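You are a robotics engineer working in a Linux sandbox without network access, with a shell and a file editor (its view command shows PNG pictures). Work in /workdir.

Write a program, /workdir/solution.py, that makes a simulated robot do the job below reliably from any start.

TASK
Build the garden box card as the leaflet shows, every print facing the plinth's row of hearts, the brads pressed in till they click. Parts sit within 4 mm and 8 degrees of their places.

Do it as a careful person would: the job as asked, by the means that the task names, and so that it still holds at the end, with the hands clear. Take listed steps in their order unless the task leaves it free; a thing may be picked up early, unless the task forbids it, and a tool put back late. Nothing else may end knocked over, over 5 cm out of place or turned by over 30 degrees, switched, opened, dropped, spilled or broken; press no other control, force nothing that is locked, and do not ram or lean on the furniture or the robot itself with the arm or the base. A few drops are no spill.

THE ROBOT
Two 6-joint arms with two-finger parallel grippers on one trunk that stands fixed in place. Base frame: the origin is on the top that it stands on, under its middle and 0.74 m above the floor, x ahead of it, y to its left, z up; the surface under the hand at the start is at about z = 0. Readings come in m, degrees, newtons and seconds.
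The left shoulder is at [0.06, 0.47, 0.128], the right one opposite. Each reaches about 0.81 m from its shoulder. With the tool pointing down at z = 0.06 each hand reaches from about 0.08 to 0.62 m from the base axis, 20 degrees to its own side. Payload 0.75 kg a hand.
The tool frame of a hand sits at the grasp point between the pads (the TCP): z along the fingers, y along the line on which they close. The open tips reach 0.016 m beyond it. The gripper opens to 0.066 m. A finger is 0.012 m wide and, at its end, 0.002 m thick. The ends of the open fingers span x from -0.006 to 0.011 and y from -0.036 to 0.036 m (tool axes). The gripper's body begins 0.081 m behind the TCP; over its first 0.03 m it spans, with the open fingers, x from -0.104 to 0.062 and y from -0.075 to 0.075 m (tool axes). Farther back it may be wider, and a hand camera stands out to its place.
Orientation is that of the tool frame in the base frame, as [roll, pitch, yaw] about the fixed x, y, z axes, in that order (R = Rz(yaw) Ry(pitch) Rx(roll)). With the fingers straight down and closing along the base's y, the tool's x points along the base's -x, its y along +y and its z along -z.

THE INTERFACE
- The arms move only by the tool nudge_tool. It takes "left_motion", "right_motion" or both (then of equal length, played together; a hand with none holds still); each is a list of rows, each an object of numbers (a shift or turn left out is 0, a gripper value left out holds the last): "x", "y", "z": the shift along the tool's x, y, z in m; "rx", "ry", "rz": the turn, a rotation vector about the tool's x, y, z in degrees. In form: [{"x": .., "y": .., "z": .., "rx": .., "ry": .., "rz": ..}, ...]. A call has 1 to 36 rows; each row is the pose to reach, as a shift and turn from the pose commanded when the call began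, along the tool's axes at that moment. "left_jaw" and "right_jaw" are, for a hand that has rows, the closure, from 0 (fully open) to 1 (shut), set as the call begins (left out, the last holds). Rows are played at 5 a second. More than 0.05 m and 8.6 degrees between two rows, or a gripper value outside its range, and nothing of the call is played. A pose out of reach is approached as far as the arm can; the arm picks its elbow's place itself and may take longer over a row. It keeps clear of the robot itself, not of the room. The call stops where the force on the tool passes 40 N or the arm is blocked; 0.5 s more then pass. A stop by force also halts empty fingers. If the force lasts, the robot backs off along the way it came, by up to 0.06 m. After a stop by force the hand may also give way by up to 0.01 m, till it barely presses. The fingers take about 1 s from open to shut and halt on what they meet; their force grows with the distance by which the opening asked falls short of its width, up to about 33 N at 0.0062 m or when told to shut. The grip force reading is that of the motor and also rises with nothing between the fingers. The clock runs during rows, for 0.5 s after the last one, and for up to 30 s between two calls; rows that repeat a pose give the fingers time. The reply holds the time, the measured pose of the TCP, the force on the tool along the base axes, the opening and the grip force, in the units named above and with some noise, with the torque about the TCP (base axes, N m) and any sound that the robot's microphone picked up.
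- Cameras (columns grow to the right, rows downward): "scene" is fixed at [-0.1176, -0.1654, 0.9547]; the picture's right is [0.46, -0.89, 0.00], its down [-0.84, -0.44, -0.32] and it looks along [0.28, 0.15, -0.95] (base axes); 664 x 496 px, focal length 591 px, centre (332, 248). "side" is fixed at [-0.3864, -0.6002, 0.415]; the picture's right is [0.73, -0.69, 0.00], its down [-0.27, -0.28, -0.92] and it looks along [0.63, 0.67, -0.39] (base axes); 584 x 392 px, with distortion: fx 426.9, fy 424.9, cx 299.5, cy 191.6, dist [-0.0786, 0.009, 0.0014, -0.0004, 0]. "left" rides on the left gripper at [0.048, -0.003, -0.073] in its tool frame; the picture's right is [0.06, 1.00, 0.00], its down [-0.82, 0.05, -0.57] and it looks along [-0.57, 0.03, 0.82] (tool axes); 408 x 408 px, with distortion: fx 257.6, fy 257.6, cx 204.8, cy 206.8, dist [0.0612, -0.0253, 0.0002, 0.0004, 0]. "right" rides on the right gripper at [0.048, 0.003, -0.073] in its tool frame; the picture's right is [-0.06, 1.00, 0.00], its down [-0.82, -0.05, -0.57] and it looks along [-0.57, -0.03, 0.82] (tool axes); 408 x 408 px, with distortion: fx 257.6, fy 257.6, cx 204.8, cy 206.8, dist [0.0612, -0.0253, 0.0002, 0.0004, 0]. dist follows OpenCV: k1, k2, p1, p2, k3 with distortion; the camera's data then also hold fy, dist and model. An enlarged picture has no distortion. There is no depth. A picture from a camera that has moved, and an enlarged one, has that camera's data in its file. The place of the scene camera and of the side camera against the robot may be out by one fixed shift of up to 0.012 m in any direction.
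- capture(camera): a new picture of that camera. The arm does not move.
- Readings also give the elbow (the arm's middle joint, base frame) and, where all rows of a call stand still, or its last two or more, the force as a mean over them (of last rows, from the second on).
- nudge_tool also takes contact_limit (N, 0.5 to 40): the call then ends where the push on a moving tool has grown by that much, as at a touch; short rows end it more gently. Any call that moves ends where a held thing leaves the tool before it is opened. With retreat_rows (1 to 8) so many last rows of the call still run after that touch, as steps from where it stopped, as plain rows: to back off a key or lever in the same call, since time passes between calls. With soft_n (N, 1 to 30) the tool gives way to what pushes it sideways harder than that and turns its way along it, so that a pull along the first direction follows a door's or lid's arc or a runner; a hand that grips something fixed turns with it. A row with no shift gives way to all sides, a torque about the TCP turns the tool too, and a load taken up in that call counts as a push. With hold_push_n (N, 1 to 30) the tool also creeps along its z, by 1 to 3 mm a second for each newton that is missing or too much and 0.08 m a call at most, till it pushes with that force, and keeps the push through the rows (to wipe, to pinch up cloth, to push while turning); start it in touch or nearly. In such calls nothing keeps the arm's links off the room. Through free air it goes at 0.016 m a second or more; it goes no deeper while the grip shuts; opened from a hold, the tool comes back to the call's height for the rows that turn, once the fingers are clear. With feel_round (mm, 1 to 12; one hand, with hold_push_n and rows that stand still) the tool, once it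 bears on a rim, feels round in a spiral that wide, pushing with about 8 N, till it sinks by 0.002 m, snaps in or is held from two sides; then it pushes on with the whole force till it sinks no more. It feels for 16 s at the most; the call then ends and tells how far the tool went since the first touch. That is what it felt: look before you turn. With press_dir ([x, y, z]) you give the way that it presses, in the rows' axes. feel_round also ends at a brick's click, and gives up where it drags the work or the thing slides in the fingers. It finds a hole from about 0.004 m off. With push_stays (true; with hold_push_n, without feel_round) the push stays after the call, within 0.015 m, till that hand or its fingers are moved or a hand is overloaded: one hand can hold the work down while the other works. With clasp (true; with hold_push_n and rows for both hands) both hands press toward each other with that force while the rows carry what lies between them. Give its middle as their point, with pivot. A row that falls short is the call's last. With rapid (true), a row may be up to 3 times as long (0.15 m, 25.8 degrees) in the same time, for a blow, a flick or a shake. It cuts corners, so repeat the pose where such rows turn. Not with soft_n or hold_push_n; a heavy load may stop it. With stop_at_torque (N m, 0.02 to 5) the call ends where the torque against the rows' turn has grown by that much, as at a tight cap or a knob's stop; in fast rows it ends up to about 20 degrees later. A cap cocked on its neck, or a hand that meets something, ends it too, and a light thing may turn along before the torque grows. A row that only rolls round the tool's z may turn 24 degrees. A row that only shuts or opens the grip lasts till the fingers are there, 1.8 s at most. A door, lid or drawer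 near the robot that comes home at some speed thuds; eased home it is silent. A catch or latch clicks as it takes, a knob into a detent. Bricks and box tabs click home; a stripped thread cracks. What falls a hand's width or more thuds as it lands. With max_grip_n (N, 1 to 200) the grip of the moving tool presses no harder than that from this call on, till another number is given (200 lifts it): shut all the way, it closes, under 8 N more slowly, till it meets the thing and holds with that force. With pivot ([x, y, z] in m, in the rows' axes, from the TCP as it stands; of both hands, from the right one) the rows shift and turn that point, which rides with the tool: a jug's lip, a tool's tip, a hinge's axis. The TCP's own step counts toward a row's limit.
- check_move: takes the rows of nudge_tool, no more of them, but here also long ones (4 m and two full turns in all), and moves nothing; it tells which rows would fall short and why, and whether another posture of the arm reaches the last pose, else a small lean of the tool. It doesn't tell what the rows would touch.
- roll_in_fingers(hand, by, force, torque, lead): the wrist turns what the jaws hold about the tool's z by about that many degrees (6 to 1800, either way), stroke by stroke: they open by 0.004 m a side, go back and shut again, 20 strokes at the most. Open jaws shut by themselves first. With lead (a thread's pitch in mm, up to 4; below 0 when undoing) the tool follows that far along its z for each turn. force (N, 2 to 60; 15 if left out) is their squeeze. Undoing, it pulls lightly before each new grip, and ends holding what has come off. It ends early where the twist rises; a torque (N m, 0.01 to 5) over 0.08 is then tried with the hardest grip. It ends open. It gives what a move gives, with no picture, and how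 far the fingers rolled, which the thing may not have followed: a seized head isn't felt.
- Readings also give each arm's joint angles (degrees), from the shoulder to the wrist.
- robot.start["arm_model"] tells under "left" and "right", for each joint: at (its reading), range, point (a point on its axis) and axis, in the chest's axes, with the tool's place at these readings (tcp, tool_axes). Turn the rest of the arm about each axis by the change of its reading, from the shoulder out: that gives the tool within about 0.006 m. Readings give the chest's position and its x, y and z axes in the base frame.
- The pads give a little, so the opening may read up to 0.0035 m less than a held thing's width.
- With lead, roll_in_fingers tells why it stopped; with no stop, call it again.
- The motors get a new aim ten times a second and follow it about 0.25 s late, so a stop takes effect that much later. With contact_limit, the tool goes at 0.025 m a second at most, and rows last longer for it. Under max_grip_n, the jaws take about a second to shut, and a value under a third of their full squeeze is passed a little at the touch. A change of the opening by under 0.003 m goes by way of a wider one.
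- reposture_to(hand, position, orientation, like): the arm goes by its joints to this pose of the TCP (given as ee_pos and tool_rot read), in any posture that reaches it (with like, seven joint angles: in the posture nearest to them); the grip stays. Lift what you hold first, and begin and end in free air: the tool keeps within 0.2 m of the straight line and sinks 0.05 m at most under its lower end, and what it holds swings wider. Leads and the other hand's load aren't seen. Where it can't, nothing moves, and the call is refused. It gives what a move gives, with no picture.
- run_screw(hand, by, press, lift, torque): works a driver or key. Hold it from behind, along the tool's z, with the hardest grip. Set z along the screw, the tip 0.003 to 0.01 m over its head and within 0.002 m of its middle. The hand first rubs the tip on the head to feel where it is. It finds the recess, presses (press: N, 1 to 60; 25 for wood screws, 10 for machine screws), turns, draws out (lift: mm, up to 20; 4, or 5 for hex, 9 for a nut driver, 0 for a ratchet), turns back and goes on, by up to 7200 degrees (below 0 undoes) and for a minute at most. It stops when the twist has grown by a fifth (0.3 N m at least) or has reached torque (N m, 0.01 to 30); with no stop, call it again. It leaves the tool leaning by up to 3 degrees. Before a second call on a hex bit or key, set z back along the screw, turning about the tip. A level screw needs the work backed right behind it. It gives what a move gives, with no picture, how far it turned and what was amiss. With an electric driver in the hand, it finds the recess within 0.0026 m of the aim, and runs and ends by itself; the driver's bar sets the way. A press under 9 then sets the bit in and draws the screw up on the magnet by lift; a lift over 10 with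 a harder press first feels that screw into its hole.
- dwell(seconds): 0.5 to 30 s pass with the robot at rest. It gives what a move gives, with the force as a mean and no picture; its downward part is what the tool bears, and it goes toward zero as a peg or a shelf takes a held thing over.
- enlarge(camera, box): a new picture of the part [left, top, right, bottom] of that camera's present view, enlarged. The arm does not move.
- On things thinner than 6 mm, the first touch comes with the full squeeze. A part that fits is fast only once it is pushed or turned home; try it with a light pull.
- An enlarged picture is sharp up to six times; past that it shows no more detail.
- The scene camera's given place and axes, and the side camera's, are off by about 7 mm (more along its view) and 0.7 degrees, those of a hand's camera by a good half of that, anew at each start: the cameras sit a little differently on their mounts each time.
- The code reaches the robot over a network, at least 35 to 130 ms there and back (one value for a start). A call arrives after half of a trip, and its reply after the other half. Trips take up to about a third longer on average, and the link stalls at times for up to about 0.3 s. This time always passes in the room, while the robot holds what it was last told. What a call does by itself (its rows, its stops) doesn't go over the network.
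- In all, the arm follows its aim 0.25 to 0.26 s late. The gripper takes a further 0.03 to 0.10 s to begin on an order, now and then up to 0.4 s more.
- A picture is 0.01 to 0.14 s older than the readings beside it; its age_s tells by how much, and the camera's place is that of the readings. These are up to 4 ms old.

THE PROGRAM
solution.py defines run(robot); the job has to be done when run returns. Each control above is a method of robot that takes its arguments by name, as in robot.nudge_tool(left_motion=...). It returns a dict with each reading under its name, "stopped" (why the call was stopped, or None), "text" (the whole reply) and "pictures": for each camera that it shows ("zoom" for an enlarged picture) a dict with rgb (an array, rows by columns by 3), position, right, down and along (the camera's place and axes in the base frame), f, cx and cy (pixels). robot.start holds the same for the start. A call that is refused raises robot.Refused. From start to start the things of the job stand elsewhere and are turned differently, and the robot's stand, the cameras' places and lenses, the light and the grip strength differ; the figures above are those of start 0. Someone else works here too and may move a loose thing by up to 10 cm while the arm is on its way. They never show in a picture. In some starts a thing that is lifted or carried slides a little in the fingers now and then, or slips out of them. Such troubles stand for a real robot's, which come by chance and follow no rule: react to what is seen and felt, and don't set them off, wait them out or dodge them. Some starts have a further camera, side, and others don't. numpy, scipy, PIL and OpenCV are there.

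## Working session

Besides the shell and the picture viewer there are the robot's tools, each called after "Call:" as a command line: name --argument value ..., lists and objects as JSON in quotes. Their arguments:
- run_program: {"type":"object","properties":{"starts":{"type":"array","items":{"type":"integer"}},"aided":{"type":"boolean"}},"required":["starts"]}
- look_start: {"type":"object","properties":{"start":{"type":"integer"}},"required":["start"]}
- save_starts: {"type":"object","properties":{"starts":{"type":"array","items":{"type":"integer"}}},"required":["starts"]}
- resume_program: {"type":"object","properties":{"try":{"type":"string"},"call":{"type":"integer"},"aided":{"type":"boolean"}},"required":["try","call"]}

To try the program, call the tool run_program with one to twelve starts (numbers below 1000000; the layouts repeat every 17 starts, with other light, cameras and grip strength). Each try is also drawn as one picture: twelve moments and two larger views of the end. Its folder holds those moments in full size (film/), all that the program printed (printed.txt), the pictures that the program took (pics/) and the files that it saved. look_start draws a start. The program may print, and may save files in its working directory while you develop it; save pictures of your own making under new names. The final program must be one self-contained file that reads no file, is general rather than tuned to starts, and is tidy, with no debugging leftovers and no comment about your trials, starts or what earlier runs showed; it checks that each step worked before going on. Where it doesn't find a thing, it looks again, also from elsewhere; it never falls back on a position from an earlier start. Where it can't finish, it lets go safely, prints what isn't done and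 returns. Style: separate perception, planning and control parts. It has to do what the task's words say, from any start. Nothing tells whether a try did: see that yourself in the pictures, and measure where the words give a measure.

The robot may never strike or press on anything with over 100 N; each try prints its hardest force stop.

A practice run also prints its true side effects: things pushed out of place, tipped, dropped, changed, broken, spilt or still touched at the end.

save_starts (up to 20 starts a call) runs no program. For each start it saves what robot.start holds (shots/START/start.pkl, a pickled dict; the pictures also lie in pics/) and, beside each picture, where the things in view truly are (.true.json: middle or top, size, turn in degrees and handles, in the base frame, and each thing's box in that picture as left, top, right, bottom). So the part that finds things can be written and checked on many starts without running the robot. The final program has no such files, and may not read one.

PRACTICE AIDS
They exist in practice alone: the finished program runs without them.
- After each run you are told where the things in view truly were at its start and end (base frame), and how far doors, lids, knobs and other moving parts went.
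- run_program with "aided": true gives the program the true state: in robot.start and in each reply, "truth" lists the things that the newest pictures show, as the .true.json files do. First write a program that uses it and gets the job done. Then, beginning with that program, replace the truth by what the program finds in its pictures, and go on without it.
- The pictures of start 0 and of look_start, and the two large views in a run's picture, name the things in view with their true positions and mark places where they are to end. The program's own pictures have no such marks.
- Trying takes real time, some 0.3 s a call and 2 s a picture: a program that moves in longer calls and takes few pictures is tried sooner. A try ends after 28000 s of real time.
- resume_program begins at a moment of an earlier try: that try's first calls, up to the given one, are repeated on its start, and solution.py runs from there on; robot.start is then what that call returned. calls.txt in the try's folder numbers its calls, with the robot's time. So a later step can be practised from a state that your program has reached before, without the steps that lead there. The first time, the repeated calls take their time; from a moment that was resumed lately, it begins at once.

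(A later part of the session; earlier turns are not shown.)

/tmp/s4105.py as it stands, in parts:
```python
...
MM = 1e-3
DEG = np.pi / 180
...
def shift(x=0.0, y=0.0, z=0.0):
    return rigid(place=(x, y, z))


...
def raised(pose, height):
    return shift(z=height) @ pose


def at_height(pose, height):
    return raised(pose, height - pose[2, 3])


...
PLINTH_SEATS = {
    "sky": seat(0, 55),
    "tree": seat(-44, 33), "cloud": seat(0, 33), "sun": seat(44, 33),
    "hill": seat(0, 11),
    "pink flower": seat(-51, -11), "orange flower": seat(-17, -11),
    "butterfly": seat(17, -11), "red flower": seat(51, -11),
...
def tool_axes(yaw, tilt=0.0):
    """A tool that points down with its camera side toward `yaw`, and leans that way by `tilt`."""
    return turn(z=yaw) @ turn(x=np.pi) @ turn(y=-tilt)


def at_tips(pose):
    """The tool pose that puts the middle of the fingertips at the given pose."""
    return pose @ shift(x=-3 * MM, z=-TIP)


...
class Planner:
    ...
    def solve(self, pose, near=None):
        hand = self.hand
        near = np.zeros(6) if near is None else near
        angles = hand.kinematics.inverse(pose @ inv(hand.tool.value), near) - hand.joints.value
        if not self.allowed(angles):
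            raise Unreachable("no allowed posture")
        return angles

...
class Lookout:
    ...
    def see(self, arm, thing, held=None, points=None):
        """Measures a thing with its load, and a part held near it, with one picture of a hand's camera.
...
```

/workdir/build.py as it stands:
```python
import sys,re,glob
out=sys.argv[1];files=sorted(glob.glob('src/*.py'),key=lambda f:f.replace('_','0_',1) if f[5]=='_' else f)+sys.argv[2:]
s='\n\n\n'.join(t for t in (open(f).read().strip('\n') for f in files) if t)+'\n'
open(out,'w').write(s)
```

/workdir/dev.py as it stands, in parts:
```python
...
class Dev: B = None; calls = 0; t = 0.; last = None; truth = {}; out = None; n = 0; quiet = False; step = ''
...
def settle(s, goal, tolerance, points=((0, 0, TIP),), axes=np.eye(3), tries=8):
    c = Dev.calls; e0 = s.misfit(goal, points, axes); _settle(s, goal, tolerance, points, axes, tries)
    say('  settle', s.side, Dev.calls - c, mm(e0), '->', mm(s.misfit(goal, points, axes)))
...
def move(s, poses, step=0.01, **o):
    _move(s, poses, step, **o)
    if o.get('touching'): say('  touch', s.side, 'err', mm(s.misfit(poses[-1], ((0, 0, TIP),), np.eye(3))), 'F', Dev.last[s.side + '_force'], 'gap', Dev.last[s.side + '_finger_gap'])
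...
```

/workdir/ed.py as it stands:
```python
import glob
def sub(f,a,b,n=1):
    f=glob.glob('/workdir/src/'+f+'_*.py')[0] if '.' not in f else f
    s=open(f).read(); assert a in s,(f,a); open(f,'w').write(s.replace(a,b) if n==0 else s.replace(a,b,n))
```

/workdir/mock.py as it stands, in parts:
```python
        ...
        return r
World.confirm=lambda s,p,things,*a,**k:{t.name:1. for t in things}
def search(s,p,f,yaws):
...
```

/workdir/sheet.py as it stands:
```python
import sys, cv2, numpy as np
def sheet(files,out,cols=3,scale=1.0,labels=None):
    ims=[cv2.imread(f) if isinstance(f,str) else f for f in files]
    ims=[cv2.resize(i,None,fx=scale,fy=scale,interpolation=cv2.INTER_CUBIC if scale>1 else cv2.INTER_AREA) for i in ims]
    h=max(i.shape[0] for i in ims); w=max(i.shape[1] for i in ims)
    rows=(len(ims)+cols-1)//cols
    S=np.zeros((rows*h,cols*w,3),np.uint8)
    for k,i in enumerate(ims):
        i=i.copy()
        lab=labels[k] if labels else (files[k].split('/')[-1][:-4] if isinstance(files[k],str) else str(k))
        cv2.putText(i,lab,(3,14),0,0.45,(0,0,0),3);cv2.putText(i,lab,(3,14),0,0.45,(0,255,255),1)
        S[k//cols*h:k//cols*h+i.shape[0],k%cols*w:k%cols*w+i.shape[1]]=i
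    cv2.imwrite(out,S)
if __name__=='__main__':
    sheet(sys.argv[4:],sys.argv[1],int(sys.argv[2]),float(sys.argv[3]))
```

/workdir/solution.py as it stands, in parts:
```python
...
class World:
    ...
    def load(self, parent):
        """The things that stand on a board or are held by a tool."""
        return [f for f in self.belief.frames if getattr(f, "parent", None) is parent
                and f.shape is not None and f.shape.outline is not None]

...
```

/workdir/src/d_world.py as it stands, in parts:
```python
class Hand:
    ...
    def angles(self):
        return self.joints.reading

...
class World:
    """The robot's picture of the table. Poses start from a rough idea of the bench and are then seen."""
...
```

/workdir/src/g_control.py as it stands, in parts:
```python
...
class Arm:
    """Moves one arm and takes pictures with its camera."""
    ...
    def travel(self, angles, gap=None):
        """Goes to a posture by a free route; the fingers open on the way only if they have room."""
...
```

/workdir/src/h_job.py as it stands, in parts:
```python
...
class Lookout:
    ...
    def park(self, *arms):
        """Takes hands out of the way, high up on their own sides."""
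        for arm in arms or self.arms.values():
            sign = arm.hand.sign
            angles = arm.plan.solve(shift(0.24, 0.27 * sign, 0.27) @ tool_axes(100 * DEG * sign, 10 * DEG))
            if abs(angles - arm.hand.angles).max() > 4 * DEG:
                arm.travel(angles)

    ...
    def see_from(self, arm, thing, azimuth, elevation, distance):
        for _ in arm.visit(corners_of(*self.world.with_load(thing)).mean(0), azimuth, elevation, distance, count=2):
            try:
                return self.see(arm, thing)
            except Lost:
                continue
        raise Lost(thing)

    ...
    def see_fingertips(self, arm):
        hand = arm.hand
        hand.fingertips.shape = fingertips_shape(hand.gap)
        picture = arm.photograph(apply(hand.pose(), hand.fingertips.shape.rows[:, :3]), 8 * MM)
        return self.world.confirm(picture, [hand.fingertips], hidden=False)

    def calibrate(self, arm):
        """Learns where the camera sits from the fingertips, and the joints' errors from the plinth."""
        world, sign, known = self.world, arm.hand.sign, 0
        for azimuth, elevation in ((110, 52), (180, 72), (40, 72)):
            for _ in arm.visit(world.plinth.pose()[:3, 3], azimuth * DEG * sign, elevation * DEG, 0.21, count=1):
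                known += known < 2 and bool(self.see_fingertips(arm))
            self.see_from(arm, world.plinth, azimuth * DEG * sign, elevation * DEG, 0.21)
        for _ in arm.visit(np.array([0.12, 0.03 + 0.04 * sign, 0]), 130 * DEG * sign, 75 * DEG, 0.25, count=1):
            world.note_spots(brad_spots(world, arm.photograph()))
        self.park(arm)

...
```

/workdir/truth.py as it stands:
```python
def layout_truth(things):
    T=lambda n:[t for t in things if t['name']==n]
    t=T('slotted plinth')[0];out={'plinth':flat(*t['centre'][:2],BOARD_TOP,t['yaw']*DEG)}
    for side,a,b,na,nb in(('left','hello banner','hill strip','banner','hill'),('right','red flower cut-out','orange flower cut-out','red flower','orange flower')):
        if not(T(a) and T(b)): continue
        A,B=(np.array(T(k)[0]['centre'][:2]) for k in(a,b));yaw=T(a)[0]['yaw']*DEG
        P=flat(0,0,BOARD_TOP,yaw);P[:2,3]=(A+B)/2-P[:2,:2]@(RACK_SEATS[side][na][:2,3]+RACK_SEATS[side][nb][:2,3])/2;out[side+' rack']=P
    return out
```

```bash
cd /workdir && python3 - <<'E'
from ed import sub
sub('h','''                known += known < 2 and bool(self.see_fingertips(arm))
            self.see_from(arm, world.plinth, azimuth * DEG * sign, elevation * DEG, 0.21)
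''','''                known += known < 2 and bool(self.see_fingertips(arm))
                self.see(arm, world.plinth)
''')
sub('/workdir/mock.py','''World.confirm=lambda s,p,things,*a,**k:{t.name:1. for t in things}''','''def conf(s,p,things,*a,**k):
    for t in things:
        if t.parent is s.plinth and t.name in PLINTH_SEATS: t.value=at_height(t.value,0)
    return {t.name:1. for t in things}
World.confirm=conf''')
E
timeout 500 python3 mock.py 0 v 2>&1 | tail -42 | cut -c1-220
```

```text
      view left [-228.   38.] -> [132.  38.] 0.3 [105. -24. 128. -33.  60.  69.]
butterfly 27 37 2.6
      view right [-170.   58.] -> [-170.   58.] 0.25 [ 98. -27. 127. -14.  80.  90.]
    red flower [ 0.  0. 39.] tilt 0.0 cam 1.0 early 0 7.1 seat 0.0 [ 77.  31.  74.  -0.  75. -13.] [ 66.  -0. 121.  -0.  60. -27.]
      view left [-228.   38.] -> [132.  38.] 0.3 [104. -20. 125. -33.  59.  69.]
red flower 27 35 2.2
      view left [170.  58.] -> [170.  58.] 0.25 [102. -34. 128. -14.  86.  93.]
    meadow [48.  0. 13.] tilt -10.0 cam -1.0 early 0.004 1.9 seat 0.0 [ 80.  35.  73.  -2.  82. -10.] [ 88.  -2. 130.  -1.  62.  -4.]
      view right [-132.   38.] -> [-132.   38.] 0.35 [107.  -7. 107. -32.  65.  69.]
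meadow 27 35 2.5
      view left [170.  58.] -> [170.  58.] 0.25 [ 97. -35. 128. -14.  86.  88.]
    banner [8. 0. 7.] tilt -10.0 cam -1.0 early 0 7.1 seat 0.0 [81. 28. 87. -2. 75. -8.] [ 97.  -8. 138.   1.  60.   4.]
      view right [-132.   38.] -> [-132.   30.] 0.3 [106. -12. 131. -57.  36. 137.]
banner 26 37 3.5
      view left [170.  58.] -> [170.  58.] 0.25 [ 84. -34. 127. -13.  84.  75.]
    left wall [  0.  -0. 103.] tilt 0.0 cam -1.0 early 0 36.2 seat -90.0 [  70.    2.  105.   -0.   73. -110.] [ 56. -18. 126.  -0.  72. -37.]
      view right [-132.   38.] -> [-132.   38.] 0.3 [ 93.  -5. 115. -29.  36. 102.]
left wall 27 38 3.8
      view left [170.  58.] -> [170.  58.] 0.25 [ 85. -34. 129. -14.  82.  76.]
    right wall [  0.  -0. 103.] tilt 0.0 cam -1.0 early 0 32.1 seat -90.0 [  76.   30.   65.   -0.   86. -104.] [ 48. -13. 121.  -0.  72. -44.]
      view right [-132.   38.] -> [-132.   30.] 0.3 [107. -12. 125. -46.  52.  84.]
right wall 26 41 4.1
      view right [-170.   58.] -> [-170.   58.] 0.25 [105. -32. 131. -14.  82.  97.]
      view left [-205.   35.] -> [155.  35.] 0.24 [106.  -6. 107. -38.  76.  89.]
roof 30 40 2.4
      view right [-141.   52.] -> [-141.   52.] 0.16 [ 96.   0. 121. -22.  50.  70.]
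      view right [-51.  52.] -> [-51.  52.] 0.16 [ 71.   1. 120.  22.  50. -70.]
    brad right 0 [100. -90.   8.] seat
      view left [130.  24.] -> [130.  24.] 0.25 [104. -20. 126. -49.  53.  77.]
brad 1 35 55 4.2
      view left [44. 52.] -> [44. 52.] 0.16 [  80.  -18.  143.   24.   32. -115.]
      view left [134.  52.] -> [134.  52.] 0.16 [106.  -9. 132. -23.  49.  73.]
    brad left 0 [ 52. 144.   8.] seat
      view right [-130.   24.] -> [-130.   24.] 0.25 [ 93.  -6. 117. -52.  28. 119.]
brad 2 35 61 4.1
      view right [-109.   52.] -> [-109.   52.] 0.16 [151. -17. 143. -29.  67.  54.]
      view right [-19.  52.] -> [-19.  52.] 0.16 [ 80. -16. 142.  29.  66. -55.]
    brad right -20 [ -34. -278.    8.] seat
      view left [130.  24.] -> [130.  24.] 0.25 [107. -29. 133. -48.  56.  77.]
brad 3 35 55 4.8
clearing the hands 2 11 0.3
layout 0 551 152 826 70
```

```bash
cd /workdir && cat > mk.sh <<'E'
#!/bin/bash
# mk.sh [python snippet appended to the dev build]
printf '%s\n' "$1" > /tmp/extra.py
python3 build.py solution.py dev.py /tmp/extra.py && python3 -m py_compile solution.py
E
chmod +x mk.sh && ./mk.sh "RESUME=('/workdir/runs/013_start0','ck_right_wall.pkl')" && sed -n '433,438p' runs/013_start0/calls.txt | cut -c1-150; python3 -c "
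import pickle;print(pickle.load(open('runs/013_start0/ck_right_wall.pkl','rb'))['calls'])"
```

```text
433 673.4 s nudge_tool
434 674.7 s nudge_tool
435 674.8 s enlarge
436 683.6 s nudge_tool
437 683.7 s enlarge
438 690.3 s nudge_tool
435
```

Call:
resume_program --try "013_start0" --call 435 --aided true

```text
start 0: the program ran to its end; ended at 1035 s after 200 calls; force stops 0; side effects: wd brad2 is still touched; picture: runs/014_start0/film.png
truly, at the start (base frame, m): slotted plinth middle [0.22, 0.023, 0.009], turned -174.0 degrees; sky panel middle [0.158, 0.27, 0.065], turned -92.0 degrees; tree cut-out middle [0.246, -0.258, 0.057], turned -87.0 degrees; cloud cut-out middle [0.249, -0.328, 0.058], turned -87.0 degrees; sun cut-out middle [0.242, -0.188, 0.062], turned -87.0 degrees; hill strip middle [0.117, 0.271, 0.038], turned -92.0 degrees; pink flower cut-out middle [0.193, -0.287, 0.041], turned -87.0 degrees; orange flower cut-out middle [0.196, -0.339, 0.044], turned -87.0 degrees; butterfly cut-out middle [0.191, -0.235, 0.047], turned -87.0 degrees; red flower cut-out middle [0.188, -0.183, 0.039], turned -87.0 degrees; meadow strip middle [0.075, 0.273, 0.028], turned -92.0 degrees; hello banner middle [0.033, 0.274, 0.022], turned -92.0 degrees; dotted side wall middle [0.201, 0.268, 0.071], turned -92.0 degrees; dotted side wall middle [0.243, 0.266, 0.071], turned -92.0 degrees; roof strip middle [0.106, -0.265, 0.03], turned -87.0 degrees; pink brad middle [0.049, 0.119, 0.009], turned -52.0 degrees
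truly, at the end (base frame, m): slotted plinth middle [0.191, 0.059, 0.009], turned -89.0 degrees; sky panel middle [0.248, 0.06, 0.063], turned -89.0 degrees; tree cut-out middle [0.223, 0.104, 0.055], turned -89.0 degrees; cloud cut-out middle [0.224, 0.06, 0.056], turned -89.0 degrees; sun cut-out middle [0.224, 0.016, 0.06], turned -89.0 degrees; hill strip middle [0.201, 0.059, 0.036], turned -89.0 degrees; pink flower cut-out middle [0.179, 0.109, 0.039], turned -89.0 degrees; orange flower cut-out middle [0.179, 0.076, 0.042], turned -89.0 degrees; butterfly cut-out middle [0.18, 0.042, 0.045], turned -89.0 degrees; red flower cut-out middle [0.181, 0.008, 0.037], turned -89.0 degrees; meadow strip middle [0.158, 0.058, 0.026], turned -89.0 degrees; hello banner middle [0.136, 0.058, 0.02], turned -89.0 degrees; dotted side wall middle [0.189, 0.134, 0.069], turned -179.0 degrees; dotted side wall middle [0.191, -0.014, 0.069], turned -179.0 degrees; roof strip middle [0.19, 0.061, 0.128], turned -89.0 degrees; pink brad middle [0.049, 0.119, 0.009], turned -52.0 degrees
FAILED brad 2 Trouble('the brad 2 cannot be seen from any side')
end 635 1034 545
```

```bash
cd /workdir && sed -n '/== roof/,$p' runs/014_start0/log.txt | sed -E 's/(ban|mea|hil|sky|red|but|pin|ora|sun|tre|clo)[0-9]+:[0-9.]+ //g' | cut -c1-230
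```

```text
 467 == roof sim 731 real 80
 467   offset roof [322.6 -89.7 -98.1 0.2 -0.0 1.5]
 469   see 11 right -> right rack OK rig197:0.98 roo184:0.92 rel [0.3 -0.3 0.1 0.1 0.0 0.0] own [0.3 -0.5 0.0 -0.0 0.0 0.0] 0.3s
 472   see 12 right -> right rack OK rig44:0.98 roo124:1.00 rel [-0.4 0.6 -0.0 0.0 -0.0 -0.0] own [-0.2 0.3 -0.0 0.0 -0.0 -0.0] 0.4s
 474   settle right 1 [-1.8 -1.2 -2.5] -> [0.0 0.6 0.2]
 475   settle right 0 [-0.7 -0.0 -0.7] -> [-0.7 -0.0 -0.7]
 477   gap right [0.0] [50.8] 32.8
 478   touch right err [0.5 2.0 0.3] F [-0.5, 0.5, -3.8] gap 0.0508
 481   see 13 left -> plinth OK pli24:1.00 lef161:0.81 rig190:0.99 rel [-0.2 -0.1 0.4 0.0 0.0 -0.1] own [-0.0 -0.0 0.0 -0.0 -0.0 -0.0] 0.5s
 481   offset roof [318.5 -87.3 -74.4 0.9 0.5 1.5]
 484   see 14 right -> plinth OK rel [-0.0 1.2 0.4 0.1 -0.0 0.0] own [-0.1 0.1 0.0 0.0 0.0 0.0] 0.4s
 484   see 15 right -> roof OK roo116:0.99 rel [0.7 -0.2 -0.2 0.0 -0.4 0.1] own [0.7 -0.1 -0.2 -0.0 -0.4 0.1] 0.1s
 485   see 16 left -> plinth OK pli24:1.00 lef136:0.79 rig177:0.98 rel [0.1 0.1 -0.0 -0.0 -0.0 -0.0] own [-0.0 0.0 0.0 -0.0 0.0 -0.0] 0.6s
 485   see 17 left -> roof OK roo105:0.90 rel [0.0 0.2 0.7 -0.7 0.2 -0.0] own [0.2 0.1 0.2 -0.5 0.1 0.0] 0.1s
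 485   roof [0.8 -0.6 20.9 0.6 0.3 28.8] tabs [-0.2 -0.1 -4.4 0.3]
 486   touch right err [1.2 -0.8 -2.2] F [0.7, 2.5, 0.8] gap 0.0508
 487   see 18 left -> plinth OK pli11:1.00 lef93:0.75 rig145:0.96 rel [0.0 0.0 -0.0 -0.0 -0.0 -0.0] own [-0.0 0.0 -0.0 -0.0 0.0 -0.0] 0.5s
 487   see 19 left -> roof OK roo119:0.66 rel [-1.0 -0.3 -0.4 0.2 0.0 0.1] own [-0.3 -0.0 -0.1 0.2 0.0 0.0] 0.1s
 495   settle right 8 [-0.3 0.7 -2.2] -> [0.4 -0.1 2.1]
 496   touch right err [0.1 0.8 0.4] F [0.1, 0.5, 0.8] gap 0.0508
 497   see 20 left -> plinth OK pli13:1.00 lef97:0.63 rig138:0.97 rel [-0.0 -0.0 0.0 -0.0 0.0 0.0] own [-0.0 0.0 0.0 -0.0 0.0 0.0] 0.5s
 497   see 21 left -> roof OK roo122:0.92 rel [-0.2 0.2 0.7 -0.0 2.4 0.0] own [-0.2 0.0 0.8 -0.0 2.4 0.0] 0.1s
 497   roof [-1.3 0.3 8.1 -1.3 0.4 8.1] tabs [0.9 0.0 -4.5 0.3]
 498   touch right err [-0.6 -1.0 2.0] F [-1.5, -7.2, -2.1] gap 0.0508
 499   see 22 left -> plinth OK pli10:1.00 lef97:0.59 rig147:0.97 rel [-0.0 0.0 -0.0 -0.0 0.0 0.0] own [-0.0 -0.0 0.0 -0.0 0.0 0.0] 0.6s
 499   see 23 left -> roof OK roo112:0.91 rel [-0.2 0.1 -0.2 -0.0 0.0 0.0] own [-0.1 0.0 -0.1 -0.0 0.0 0.0] 0.1s
 501   settle right 2 [0.9 -0.5 2.7] -> [0.3 -0.2 1.0]
 502   touch right err [0.1 1.2 1.5] F [1.8, 7.7, 2.6] gap 0.0508
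 503   see 24 left -> plinth OK pli12:1.00 lef89:0.70 rig138:0.98 rel [-0.0 -0.0 0.0 -0.0 0.0 0.0] own [-0.0 -0.0 -0.0 -0.0 0.0 0.0] 0.4s
 503   see 25 left -> roof OK roo121:0.92 rel [-0.3 0.1 0.1 -0.0 1.8 0.0] own [-0.3 0.0 0.2 -0.0 1.8 0.0] 0.1s
 503   roof [-0.6 0.2 7.8 -0.6 0.5 9.4] tabs [1.4 0.2 -4.6 0.3]
 504   touch right err [-0.3 -0.3 0.4] F [-2.0, -6.7, -1.7] gap 0.0508
 505   see 26 left -> plinth OK pli11:1.00 lef93:0.60 rig145:0.96 rel [-0.0 -0.0 0.0 -0.0 0.0 0.0] own [-0.0 -0.0 0.0 -0.0 0.0 0.0] 0.4s
 505   see 27 left -> roof OK roo114:0.89 rel [0.1 0.1 -0.0 -0.0 -0.0 0.0] own [0.1 0.0 -0.0 -0.0 -0.0 0.0] 0.1s
 508   settle right 3 [0.5 -0.3 1.4] -> [-0.4 -0.5 0.0]
 509   touch right err [-0.5 0.5 3.6] F [2.5, 7.7, 2.7] gap 0.0508
 510   see 28 left -> plinth OK pli12:1.00 lef91:0.67 rig137:0.98 rel [-0.0 -0.0 0.0 -0.0 0.0 0.0] own [-0.0 -0.0 0.0 -0.0 0.0 0.0] 0.4s
 510   see 29 left -> roof OK roo118:0.94 rel [0.1 0.1 -0.2 -0.0 -0.0 0.0] own [0.1 0.0 -0.2 -0.0 -0.0 0.0] 0.1s
 510   roof [1.0 -0.4 7.6 0.9 -0.1 13.1] tabs [1.9 0.2 -4.6 0.1]
 511   touch right err [-0.8 -1.4 -3.5] F [-0.1, -5.4, -0.7] gap 0.0508
 512   see 30 left -> plinth OK pli11:1.00 lef91:0.60 rig139:0.97 rel [-0.0 -0.0 0.0 -0.0 0.0 0.0] own [-0.0 -0.0 0.0 -0.0 0.0 0.0] 0.6s
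 512   see 31 left -> roof OK roo111:0.99 rel [-0.1 -0.0 -0.1 -0.0 0.0 -0.0] own [-0.1 0.0 -0.0 -0.0 0.0 -0.0] 0.1s
 514   settle right 2 [1.2 -0.6 -2.8] -> [-0.4 0.6 -0.0]
 515   touch right err [0.2 -0.2 3.2] F [1.2, 1.0, 0.7] gap 0.0508
 516   see 32 left -> plinth OK pli13:0.92 lef92:0.63 rig138:0.98 rel [0.0 -0.0 0.0 -0.0 -0.0 -0.0] own [-0.0 -0.0 0.0 -0.0 0.0 0.0] 0.6s
 516   see 33 left -> roof OK roo115:0.97 rel [0.1 0.0 0.0 -0.0 0.1 -0.0] own [0.1 0.0 0.0 -0.0 0.1 -0.0] 0.1s
 516   roof [2.9 0.4 7.4 2.8 0.2 12.9] tabs [3.7 -0.2 -4.5 -0.1]
 517   touch right err [-1.1 -0.5 0.5] F [-1.0, -6.9, -2.5] gap 0.0508
 518   see 34 left -> plinth OK pli12:0.92 lef93:0.72 rig146:0.97 rel [0.0 -0.0 0.0 -0.0 -0.0 0.0] own [-0.0 -0.0 0.0 -0.0 0.0 0.0] 0.4s
 518   see 35 left -> roof OK roo112:0.97 rel [-0.2 0.0 0.1 -0.0 -0.0 -0.0] own [-0.1 0.0 0.1 -0.0 -0.0 -0.0] 0.1s
 520   settle right 2 [0.6 -1.1 1.6] -> [0.1 0.6 -1.2]
 521   touch right err [0.1 1.3 3.0] F [2.2, 9.0, 3.0] gap 0.0508
 522   see 36 left -> plinth OK pli13:0.92 lef90:0.83 rig141:0.98 rel [0.0 -0.0 0.0 -0.0 -0.0 0.0] own [-0.0 -0.0 0.0 -0.0 0.0 0.0] 0.6s
 522   see 37 left -> roof OK roo116:0.97 rel [0.3 0.0 0.1 -0.0 0.5 0.0] own [0.3 -0.0 0.1 -0.0 0.5 0.0] 0.1s
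 522   roof [1.8 -0.3 7.6 1.7 0.1 12.6] tabs [4.8 -0.6 -4.6 -0.1]
 523   touch right err [-0.6 -0.8 -1.5] F [-1.5, -6.2, -1.8] gap 0.0508
 524   see 38 left -> plinth OK pli12:0.92 lef91:0.67 rig141:0.96 rel [0.0 -0.0 0.0 -0.0 -0.0 -0.0] own [-0.0 -0.0 0.0 -0.0 0.0 -0.0] 0.4s
 524   see 39 left -> roof OK roo109:0.97 rel [-0.1 -0.0 -0.2 -0.0 -0.0 -0.0] own [-0.1 0.0 -0.1 -0.0 -0.0 -0.0] 0.1s
 525   settle right 1 [0.5 -0.5 -1.2] -> [0.1 -0.6 -0.8]
 526   touch right err [-0.5 0.2 -0.2] F [2.3, 9.0, 1.1] gap 0.0508
 527   see 40 left -> plinth OK pli12:1.00 lef100:0.69 rig137:0.97 rel [-0.0 -0.0 0.0 0.0 -0.0 0.0] own [-0.0 -0.0 0.0 -0.0 -0.0 0.0] 0.4s
 527   see 41 left -> roof OK roo113:0.97 rel [0.0 0.0 0.0 0.0 0.1 0.0] own [0.0 -0.0 0.0 0.0 0.1 0.0] 0.1s
 527   roof [4.7 -0.9 3.3 4.5 -0.6 10.4] tabs [5.5 -1.0 -4.8 -0.1]
 528   touch right err [0.1 -0.7 -0.2] F [-1.5, -7.2, -2.4] gap 0.0508
 529   see 42 left -> plinth OK pli13:1.00 lef96:0.45 rig144:0.98 rel [-0.0 -0.0 0.0 -0.0 -0.0 0.0] own [-0.0 -0.0 0.0 -0.0 -0.0 0.0] 0.4s
 529   see 43 left -> roof OK roo124:0.91 rel [-0.0 -0.0 0.0 0.0 -0.0 0.0] own [-0.0 -0.0 0.0 0.0 -0.0 0.0] 0.1s
 534   settle right 5 [0.7 0.1 1.1] -> [-0.3 0.1 -0.5]
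 535   touch right err [-0.4 -0.5 4.2] F [2.6, 7.7, 3.6] gap 0.0508
 536   see 44 left -> plinth OK pli13:1.00 lef93:0.56 rig139:0.99 rel [0.0 -0.0 0.0 0.0 -0.0 0.0] own [-0.0 -0.0 0.0 -0.0 0.0 0.0] 0.6s
 536   see 45 left -> roof OK roo123:0.89 rel [-0.4 -0.0 -0.0 0.0 -1.4 0.0] own [-0.4 -0.0 -0.0 0.0 -1.4 0.0] 0.1s
 536   roof [-3.2 -1.6 4.4 -3.3 -0.5 7.8] tabs [3.7 -1.1 -5.3 -0.2]
 537   touch right err [-0.6 -0.4 0.9] F [-1.6, -8.1, -1.2] gap 0.0508
 538   see 46 left -> plinth OK pli13:1.00 lef93:0.43 rig146:0.98 rel [0.0 -0.0 0.0 -0.0 -0.0 -0.0] own [-0.0 -0.0 0.0 -0.0 0.0 0.0] 0.4s
 538   see 47 left -> roof OK roo127:0.82 rel [0.1 -0.1 -0.1 0.0 -0.0 0.0] own [0.0 -0.0 -0.1 0.0 -0.0 0.0] 0.1s
 539   settle right 1 [0.6 -0.5 1.7] -> [-0.2 0.2 0.6]
 540   touch right err [-0.9 -1.0 1.4] F [2.1, 8.0, 0.2] gap 0.0508
 541   see 48 left -> plinth OK pli15:0.93 lef108:0.38 rig139:0.93 rel [0.0 -0.0 0.0 -0.0 -0.0 0.0] own [-0.0 -0.0 0.0 -0.0 0.0 0.0] 0.5s
 541   see 49 left -> roof OK roo121:0.93 rel [0.4 -0.1 0.1 0.0 1.3 0.0] own [0.4 -0.0 0.1 0.0 1.3 0.0] 0.1s
 541   roof [-5.4 -2.0 5.0 -5.4 -1.3 2.1] tabs [2.3 -0.8 -5.2 -0.4]
 544   settle right 3 [-5.4 -2.0 3.5 -5.4 -1.3 0.6] -> [-0.0 -0.4 0.9 -0.0 -0.5 0.5]
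 545   touch right err [-0.2 1.2 0.2] F [-1.2, -6.2, 3.4] gap 0.0508
 546   gap right [62.0] [61.9] 0.0
 547   touch right err [0.2 0.8 -0.8] F [-0.9, -6.3, -2.0] gap 0.0619
 549   see 50 left -> plinth OK pli23:1.00 lef114:0.54 rig164:0.93 roo150:0.94 rel [0.0 -0.0 0.0 -0.0 -0.0 -0.0] own [-0.0 0.0 0.0 0.0 0.0 0.0] 0.5s
 549   offset roof [-0.7 -0.3 -0.3 0.2 -0.1 0.1]
 549   state plinth [189.4 61.3 17.4] -89.5 left [ 1.7  0.1  1.  -4.4 -2.2  0.8] [0.5 -0.1 0.5 -0.0 -0.2 0.0] right [-0.7 -0.4  0.1  1.   1.4  3. ] [-0.0 0.1 0.1 0.0 -0.0 -0.0]
 549   truth plinth [0.191, 0.059, 0.009] -89.0
 549 == brad 1 sim 836 real 275
 552   spots [94.4 -33.9 11.0] [-40.8 -300.2 11.0] [49.0 122.2 11.0] all 3
 554   sight right [94.4 -33.9 11.0] {44: (230, 0.93), 0: (0, 0.909), 90: (210, 0.876), 180: (0, 0.863)}
 556   sight right [94.4 -33.9 11.0] {44: (290, 0.945), 90: (310, 0.917), 0: (0, 0.899), 180: (0, 0.838)}
 556   see 51 right -> brad 1 OK bra36:0.67 rel [-0.1 0.5 1.0 2.1 1.2 -0.0] own [-0.1 0.5 1.0 2.1 1.2 -0.0] 0.3s
 556   bradplan right angle 10 at [92.2 -30.3 7.1] axis [ 0.21 -0.68  0.7 ] hole 45 spin 0 0.3s
 559   see 52 right -> brad 1 FAIL bra54:0.54 rel [-0.0 -0.0 -0.0 -0.0 -0.0 0.0] own [0.0 0.0 -0.0 0.0 0.0 -0.0] 0.3s
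 559   see 53 right -> brad 1 FAIL bra54:0.48 rel [-0.0 -0.0 -0.0 -0.0 -0.0 0.0] own [0.0 0.0 -0.0 0.0 0.0 -0.0] 0.1s
 559   see 54 right -> brad 1 FAIL bra54:0.43 rel [-0.0 -0.0 -0.0 -0.0 -0.0 0.0] own [0.0 0.0 -0.0 0.0 0.0 -0.0] 0.1s
 559 LOST brad 1
 561   gap right [66.0] [65.8] 0.0
 562   sight right [92.2 -30.3 11.0] {44: (210, 0.935), 0: (0, 0.933), 180: (0, 0.874), 90: (210, 0.812)}
 565   sight right [92.2 -30.3 11.0] {44: (330, 0.944), 90: (320, 0.915), 0: (0, 0.899), 180: (0, 0.857)}
 565   see 55 right -> brad 1 OK bra54:1.00 rel [-1.2 1.3 -0.6 0.5 0.1 7.3] own [-1.2 1.3 -0.4 0.5 0.1 7.3] 0.3s
 565   bradplan right angle -20 at [93.9 -35.3 7.6] axis [ 0.   -0.01  1.  ] hole 0 spin 119 2.9s
 569   see 56 right -> brad 1 OK bra36:1.00 rel [-1.0 -0.2 -1.2 0.1 0.8 -0.0] own [-0.9 -0.2 -0.6 0.1 0.8 0.0] 0.3s
 571   see 57 right -> brad 1 OK bra36:0.97 rel [0.0 0.2 -0.4 -0.1 0.1 0.0] own [0.0 0.1 -0.2 -0.0 0.1 -0.0] 0.2s
 571   settle right 0 [0.7 -0.1 -1.8] -> [0.7 -0.1 -1.8]
 573   settle right 1 [-1.1 0.7 0.5] -> [-1.2 0.1 0.1]
 575   gap right [0.0] [16.2] 33.4
 576   touch right err [1.1 1.5 0.5] F [-1.1, 0.5, -2.4] gap 0.0162
 579   see 58 left -> plinth OK pli8:1.00 lef61:0.43 rig119:0.97 roo169:0.95 rel [-0.7 -0.0 0.4 -0.0 0.0 -0.0] own [-0.1 0.0 -0.0 -0.0 0.0 -0.0] 0.5s
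 583   see 59 right -> roof OK roo86:0.85 rel [1.2 -0.5 -0.3 -0.0 -0.1 0.1] own [0.1 0.0 -0.0 -0.0 -0.0 0.0] 0.4s
 583   see 60 right -> brad 1 FAIL bra18:1.00 rel [0.0 0.0 0.0 0.0 -0.0 0.0] own [0.0 0.0 0.0 0.0 0.0 0.0] 0.1s
 585   see 61 left -> roof OK roo77:0.99 rel [0.1 0.1 -0.4 -0.1 0.1 0.0] own [0.0 0.1 -0.1 -0.0 0.1 0.0] 0.3s
 585   see 62 left -> brad 1 OK bra38:0.95 rel [-0.0 -0.0 0.2 -0.0 0.1 0.0] own [-0.0 -0.0 0.2 -0.0 0.1 0.0] 0.0s
 586   settle right 1 [1.0 0.2 2.8] -> [-0.4 -0.2 -1.0]
 587   touch right err [0.5 -0.2 -0.5] F [1.3, 6.1, 2.7] gap 0.016
 588   see 63 left -> roof OK roo56:0.98 rel [-0.7 0.0 -0.0 -0.1 0.0 0.0] own [-0.7 0.0 -0.0 -0.0 0.0 0.0] 0.4s
 588   see 64 left -> brad 1 OK bra31:0.97 rel [-0.1 0.0 -0.1 -0.1 0.1 0.0] own [-0.1 0.0 -0.1 -0.1 0.1 0.0] 0.0s
 589 SOUND heard: snap
 589   touch right err [0.4 -0.6 0.6] F [0.2, -2.4, 2.6] gap 0.016
 590   touch right err [0.6 1.8 2.0] F [1.1, 4.9, 10.0] gap 0.016
 591   touch right err [0.4 1.0 3.4] F [0.1, 4.7, 9.7] gap 0.016
 592   touch right err [0.4 1.5 5.4] F [0.6, 0.8, 9.0] gap 0.016
 593   touch right err [0.5 1.0 7.4] F [-0.4, -1.3, 8.1] gap 0.016
 594   touch right err [0.6 2.0 10.3] F [-0.2, -1.4, 10.5] gap 0.016
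 595   gap right [25.0] [24.8] 0.0
 596   touch right err [-1.7 -2.3 -2.7] F [0.1, 0.6, -2.1] gap 0.0248
 598   see 65 left -> plinth OK pli9:1.00 lef66:0.76 rig108:0.98 roo130:0.98 bra60:0.98 rel [-0.1 0.2 0.1 0.1 -0.0 0.0] own [-0.0 0.0 -0.0 0.0 -0.0 0.0] 0.6s
 598   state plinth [189.1 61.1 17.6] -89.5 left [ 1.8  0.1  0.9 -4.4 -2.1  0.8] [-0.1 -0.3 0.6 -0.0 0.0 -0.0] right [-0.7 -0.4  0.1  1.   1.4  3. ] [0.4 -0.3 0.1 0.0 0.0 0.0]
 598   truth plinth [0.191, 0.059, 0.009] -89.0
 598 == brad 2 sim 958 real 435
 601   sight right [-40.8 -300.2 11.0] {44: (250, 0.937), 0: (0, 0.909), 90: (270, 0.881), 180: (0, 0.874)}
 603   sight right [-40.8 -300.2 11.0] {44: (310, 0.938), 0: (0, 0.916), 90: (340, 0.895), 180: (0, 0.872)}
 603   see 66 right -> brad 2 FAIL bra54:0.46 rel [0.0 0.0 -0.0 0.0 -0.0 0.0] own [0.0 0.0 0.0 -0.0 0.0 0.0] 0.5s
 606   sight right [-40.8 -300.2 11.0] {44: (170, 0.934), 0: (0, 0.905), 90: (160, 0.889), 180: (0, 0.88)}
 606   see 67 right -> brad 2 OK bra54:0.87 rel [1.9 -0.5 -1.5 0.1 0.1 16.0] own [1.8 -0.5 -0.9 0.0 0.1 16.0] 0.4s
 606   bradplan right angle -10 at [-41.5 -301.8 7.1] axis [ 0. -0.  1.] hole 45 spin 80 0.8s
 609   see 68 right -> brad 2 OK bra36:0.92 rel [-0.8 -0.1 -1.0 -0.1 1.2 0.0] own [-0.8 -0.1 -0.5 -0.1 1.2 0.0] 0.4s
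 611   see 69 right -> brad 2 OK bra36:1.00 rel [-0.4 -0.1 -0.2 0.0 0.1 0.0] own [-0.2 -0.1 -0.1 0.0 0.1 -0.0] 0.4s
 612   settle right 1 [0.5 -0.1 -2.1] -> [0.2 -0.3 0.0]
 613   settle right 0 [-1.1 -0.3 -0.3] -> [-1.1 -0.3 -0.3]
 615   gap right [0.0] [16.0] 33.3
 616   touch right err [0.1 -0.1 0.8] F [-0.9, 0.0, -2.5] gap 0.016
 619   see 70 left -> plinth OK lef7:0.43 rig108:1.00 roo112:0.99 bra60:0.98 rel [-0.2 -0.2 0.4 0.1 -0.0 -0.1] own [-0.0 -0.0 0.0 -0.0 0.0 0.0] 0.8s
 622   see 71 right -> roof OK roo68:0.87 bra23:1.00 rel [0.9 -1.2 -0.0 -0.0 -0.1 -0.1] own [0.0 -0.0 0.0 0.0 -0.0 -0.1] 0.4s
 622   see 72 right -> brad 2 FAIL bra23:0.91 rel [0.0 0.0 0.0 -0.0 0.0 -0.0] own [0.0 0.0 0.0 0.0 -0.0 0.0] 0.1s
 624   see 73 left -> roof OK roo57:1.00 bra60:0.80 rel [0.0 0.1 -0.1 -0.0 0.0 0.0] own [-0.0 0.0 -0.0 -0.0 0.0 0.0] 0.5s
 624   see 74 left -> brad 2 OK bra26:0.96 rel [1.3 0.0 0.2 0.1 -1.1 0.0] own [1.3 0.0 0.2 0.1 -1.1 0.0] 0.1s
 629   settle right 5 [2.5 -0.1 -0.5] -> [-0.3 0.3 -0.8]
 630   touch right err [-0.1 1.0 2.4] F [0.7, 3.0, 1.4] gap 0.016
 631   see 75 left -> roof OK roo52:1.00 bra60:0.90 rel [-1.2 0.2 -0.0 -0.0 0.0 -0.0] own [-1.3 0.2 -0.0 -0.0 0.0 -0.0] 0.5s
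 631   see 76 left -> brad 2 FAIL bra23:0.96 rel [0.0 -0.0 0.0 0.0 0.0 0.0] own [0.0 -0.0 0.0 -0.0 0.0 -0.0] 0.1s
 631   see 77 left -> brad 2 FAIL  rel [0.0 -0.0 0.0 0.0 0.0 0.0] own [0.0 -0.0 0.0 -0.0 0.0 -0.0] 0.1s
 631   see 78 left -> brad 2 FAIL bra16:0.75 rel [0.0 -0.0 0.0 0.0 0.0 0.0] own [0.0 -0.0 0.0 -0.0 0.0 -0.0] 0.1s
 633   see 79 left -> roof OK roo50:1.00 bra43:0.86 rel [0.4 -0.3 0.2 0.0 -0.0 -0.1] own [0.0 0.0 -0.0 0.0 -0.0 -0.0] 0.6s
 633   see 80 left -> brad 2 FAIL bra19:1.00 rel [0.0 0.0 -0.0 -0.0 -0.0 -0.0] own [0.0 -0.0 -0.0 -0.0 0.0 -0.0] 0.1s
 633   see 81 left -> brad 2 FAIL bra20:1.00 rel [0.0 0.0 -0.0 -0.0 -0.0 -0.0] own [0.0 -0.0 -0.0 -0.0 0.0 -0.0] 0.1s
 633   see 82 left -> brad 2 FAIL bra20:1.00 rel [0.0 0.0 -0.0 -0.0 -0.0 -0.0] own [0.0 -0.0 -0.0 -0.0 0.0 -0.0] 0.1s
 635   see 83 left -> roof OK roo60:0.92 bra45:0.89 rel [0.4 -0.2 0.4 0.1 -0.1 -0.1] own [0.0 -0.0 0.0 0.0 -0.0 -0.0] 0.6s
 635   see 84 left -> brad 2 FAIL bra20:1.00 rel [0.0 -0.0 0.0 0.0 0.0 -0.0] own [-0.0 0.0 0.0 -0.0 -0.0 -0.0] 0.1s
 635   see 85 left -> brad 2 FAIL bra20:1.00 rel [0.0 -0.0 0.0 0.0 0.0 -0.0] own [-0.0 0.0 0.0 -0.0 -0.0 -0.0] 0.1s
 635   see 86 left -> brad 2 FAIL bra20:1.00 rel [0.0 -0.0 0.0 0.0 0.0 -0.0] own [-0.0 0.0 0.0 -0.0 -0.0 -0.0] 0.1s
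 635 Traceback (most recent call last):
  File "solution.py", line 2305, in run
    try: step(); status(B)
         ~~~~^^
  File "solution.py", line 2164, in <lambda>
    yield brad.name, lambda brad=brad: self.insist(self.build_brad, brad)
                                       ~~~~~~~~~~~^^^^^^^^^^^^^^^^^^^^^^^
  File "solution.py", line 1852, in insist
    return step(*arguments)
  File "solution.py", line 2151, in build_brad
    self.seat_brad(self.arms[self.plans[brad].side], brad)
    ~~~~~~~~~~~~~~^^^^^^^^^^^^^^^^^^^^^^^^^^^^^^^^^^^^^^^^
  File "solution.py", line 2125, in seat_brad
    watch.measure(roof, around)
    ~~~~~~~~~~~~~^^^^^^^^^^^^^^
  File "solution.py", line 1832, in measure
    self.move_on()
    ~~~~~~~~~~~~^^
  File "solution.py", line 1824, in move_on
    raise Trouble("the " + self.part.name + " cannot be seen from any side")
<run_path>.Trouble: the brad 2 cannot be seen from any side
```

View /workdir/runs/014_start0/film.png

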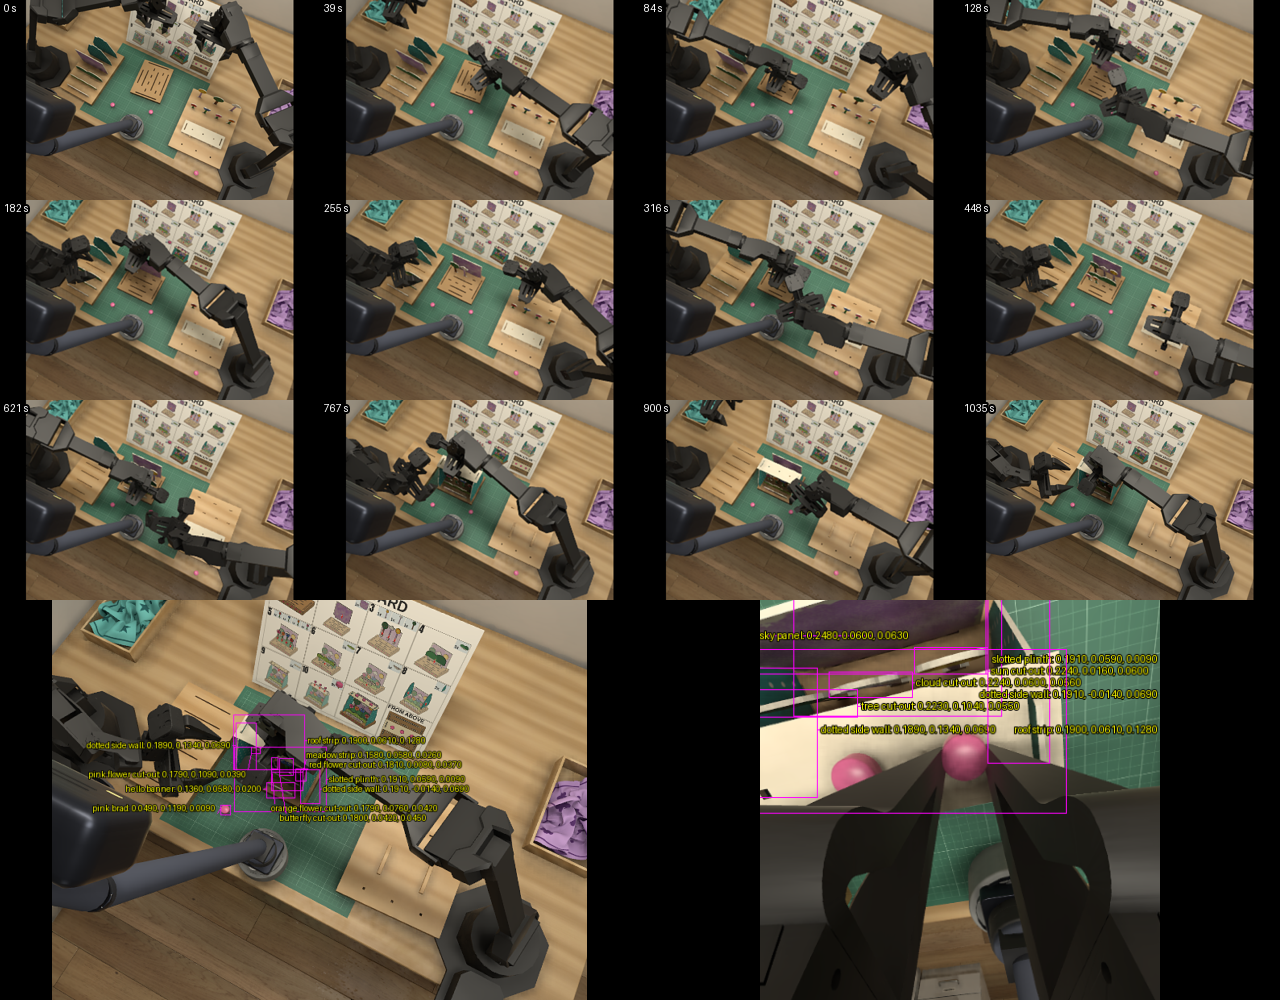

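```bash
cd /workdir/runs/014_start0 && python3 ../../sheet.py ../../v/a.png 3 1 o016.jpg o018.jpg o019.jpg o020.jpg o042.jpg o048.jpg
```

```text
(no output)
```

View /workdir/v/a.png

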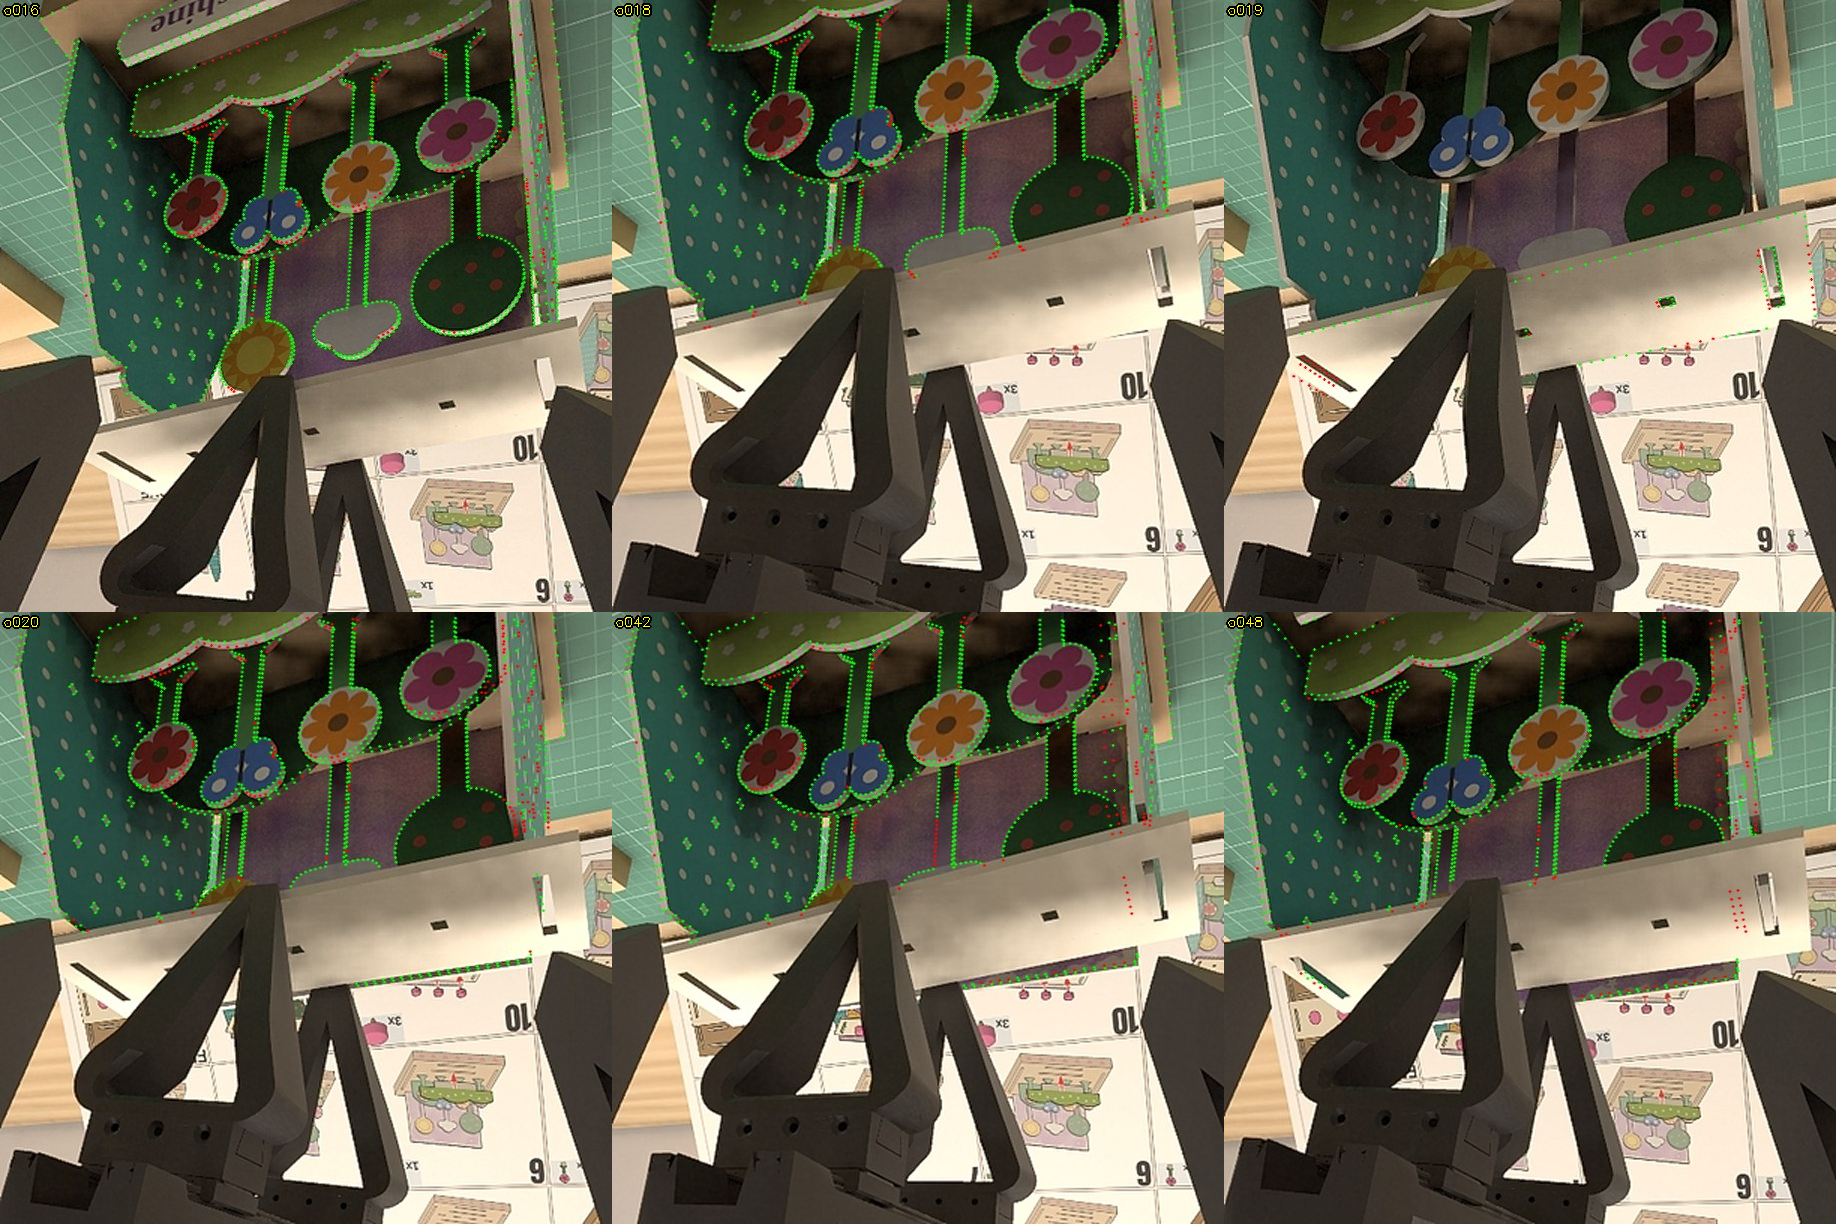

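```bash
cd /workdir && cat >> dev.py <<'E'
_follow = Arm.follow
def follow(s, path, gap=None, hold=1, touching=False, **o):
    q0 = s.hand.angles.copy(); st = s.slack.state.copy(); a0 = s.aim; _follow(s, path, gap, hold, touching, **o)
    with open('joints.pkl', 'ab') as f: pickle.dump(dict(call=Dev.calls, side=s.side, q0=q0, path=np.array(path), a0=a0, aim=s.aim, q=s.hand.angles.copy(), state=st, hold=hold, touching=touching, gap=gap), f)
Arm.follow = follow
E
cat > /tmp/x.py <<'E'
RESUME=('/workdir/runs/013_start0','ck_right_wall.pkl','probe')
def STEPS(B):
    def probe():
        rng=np.random.default_rng(0)
        B.lookout.park()
        for side,poses in(('right',[shift(.19,.06,.17)@at_tips(tool_axes(-90*DEG,20*DEG)),shift(.16,.1,.16)@at_tips(tool_axes(0,0)),shift(.2,-.25,.08)@at_tips(tool_axes(0,0))]),('left',[shift(.19,.04,.17)@at_tips(tool_axes(180*DEG,0))])):
            arm=B.arms[side]
            for P in poses:
                arm.travel(arm.plan.solve(raised(P,.03)))
                for k in range(3):
                    arm.move([raised(P,.008)],8*MM);G=shift(*rng.normal(size=3)*MM)@P
                    arm.move([raised(G,1*MM)],3*MM,hold=0);arm.settle(G,(.2,.2,.2),tries=6)
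            B.lookout.park()
    yield 'probe',probe
E
./mk.sh "$(cat /tmp/x.py)"
```

```text
(no output)
```

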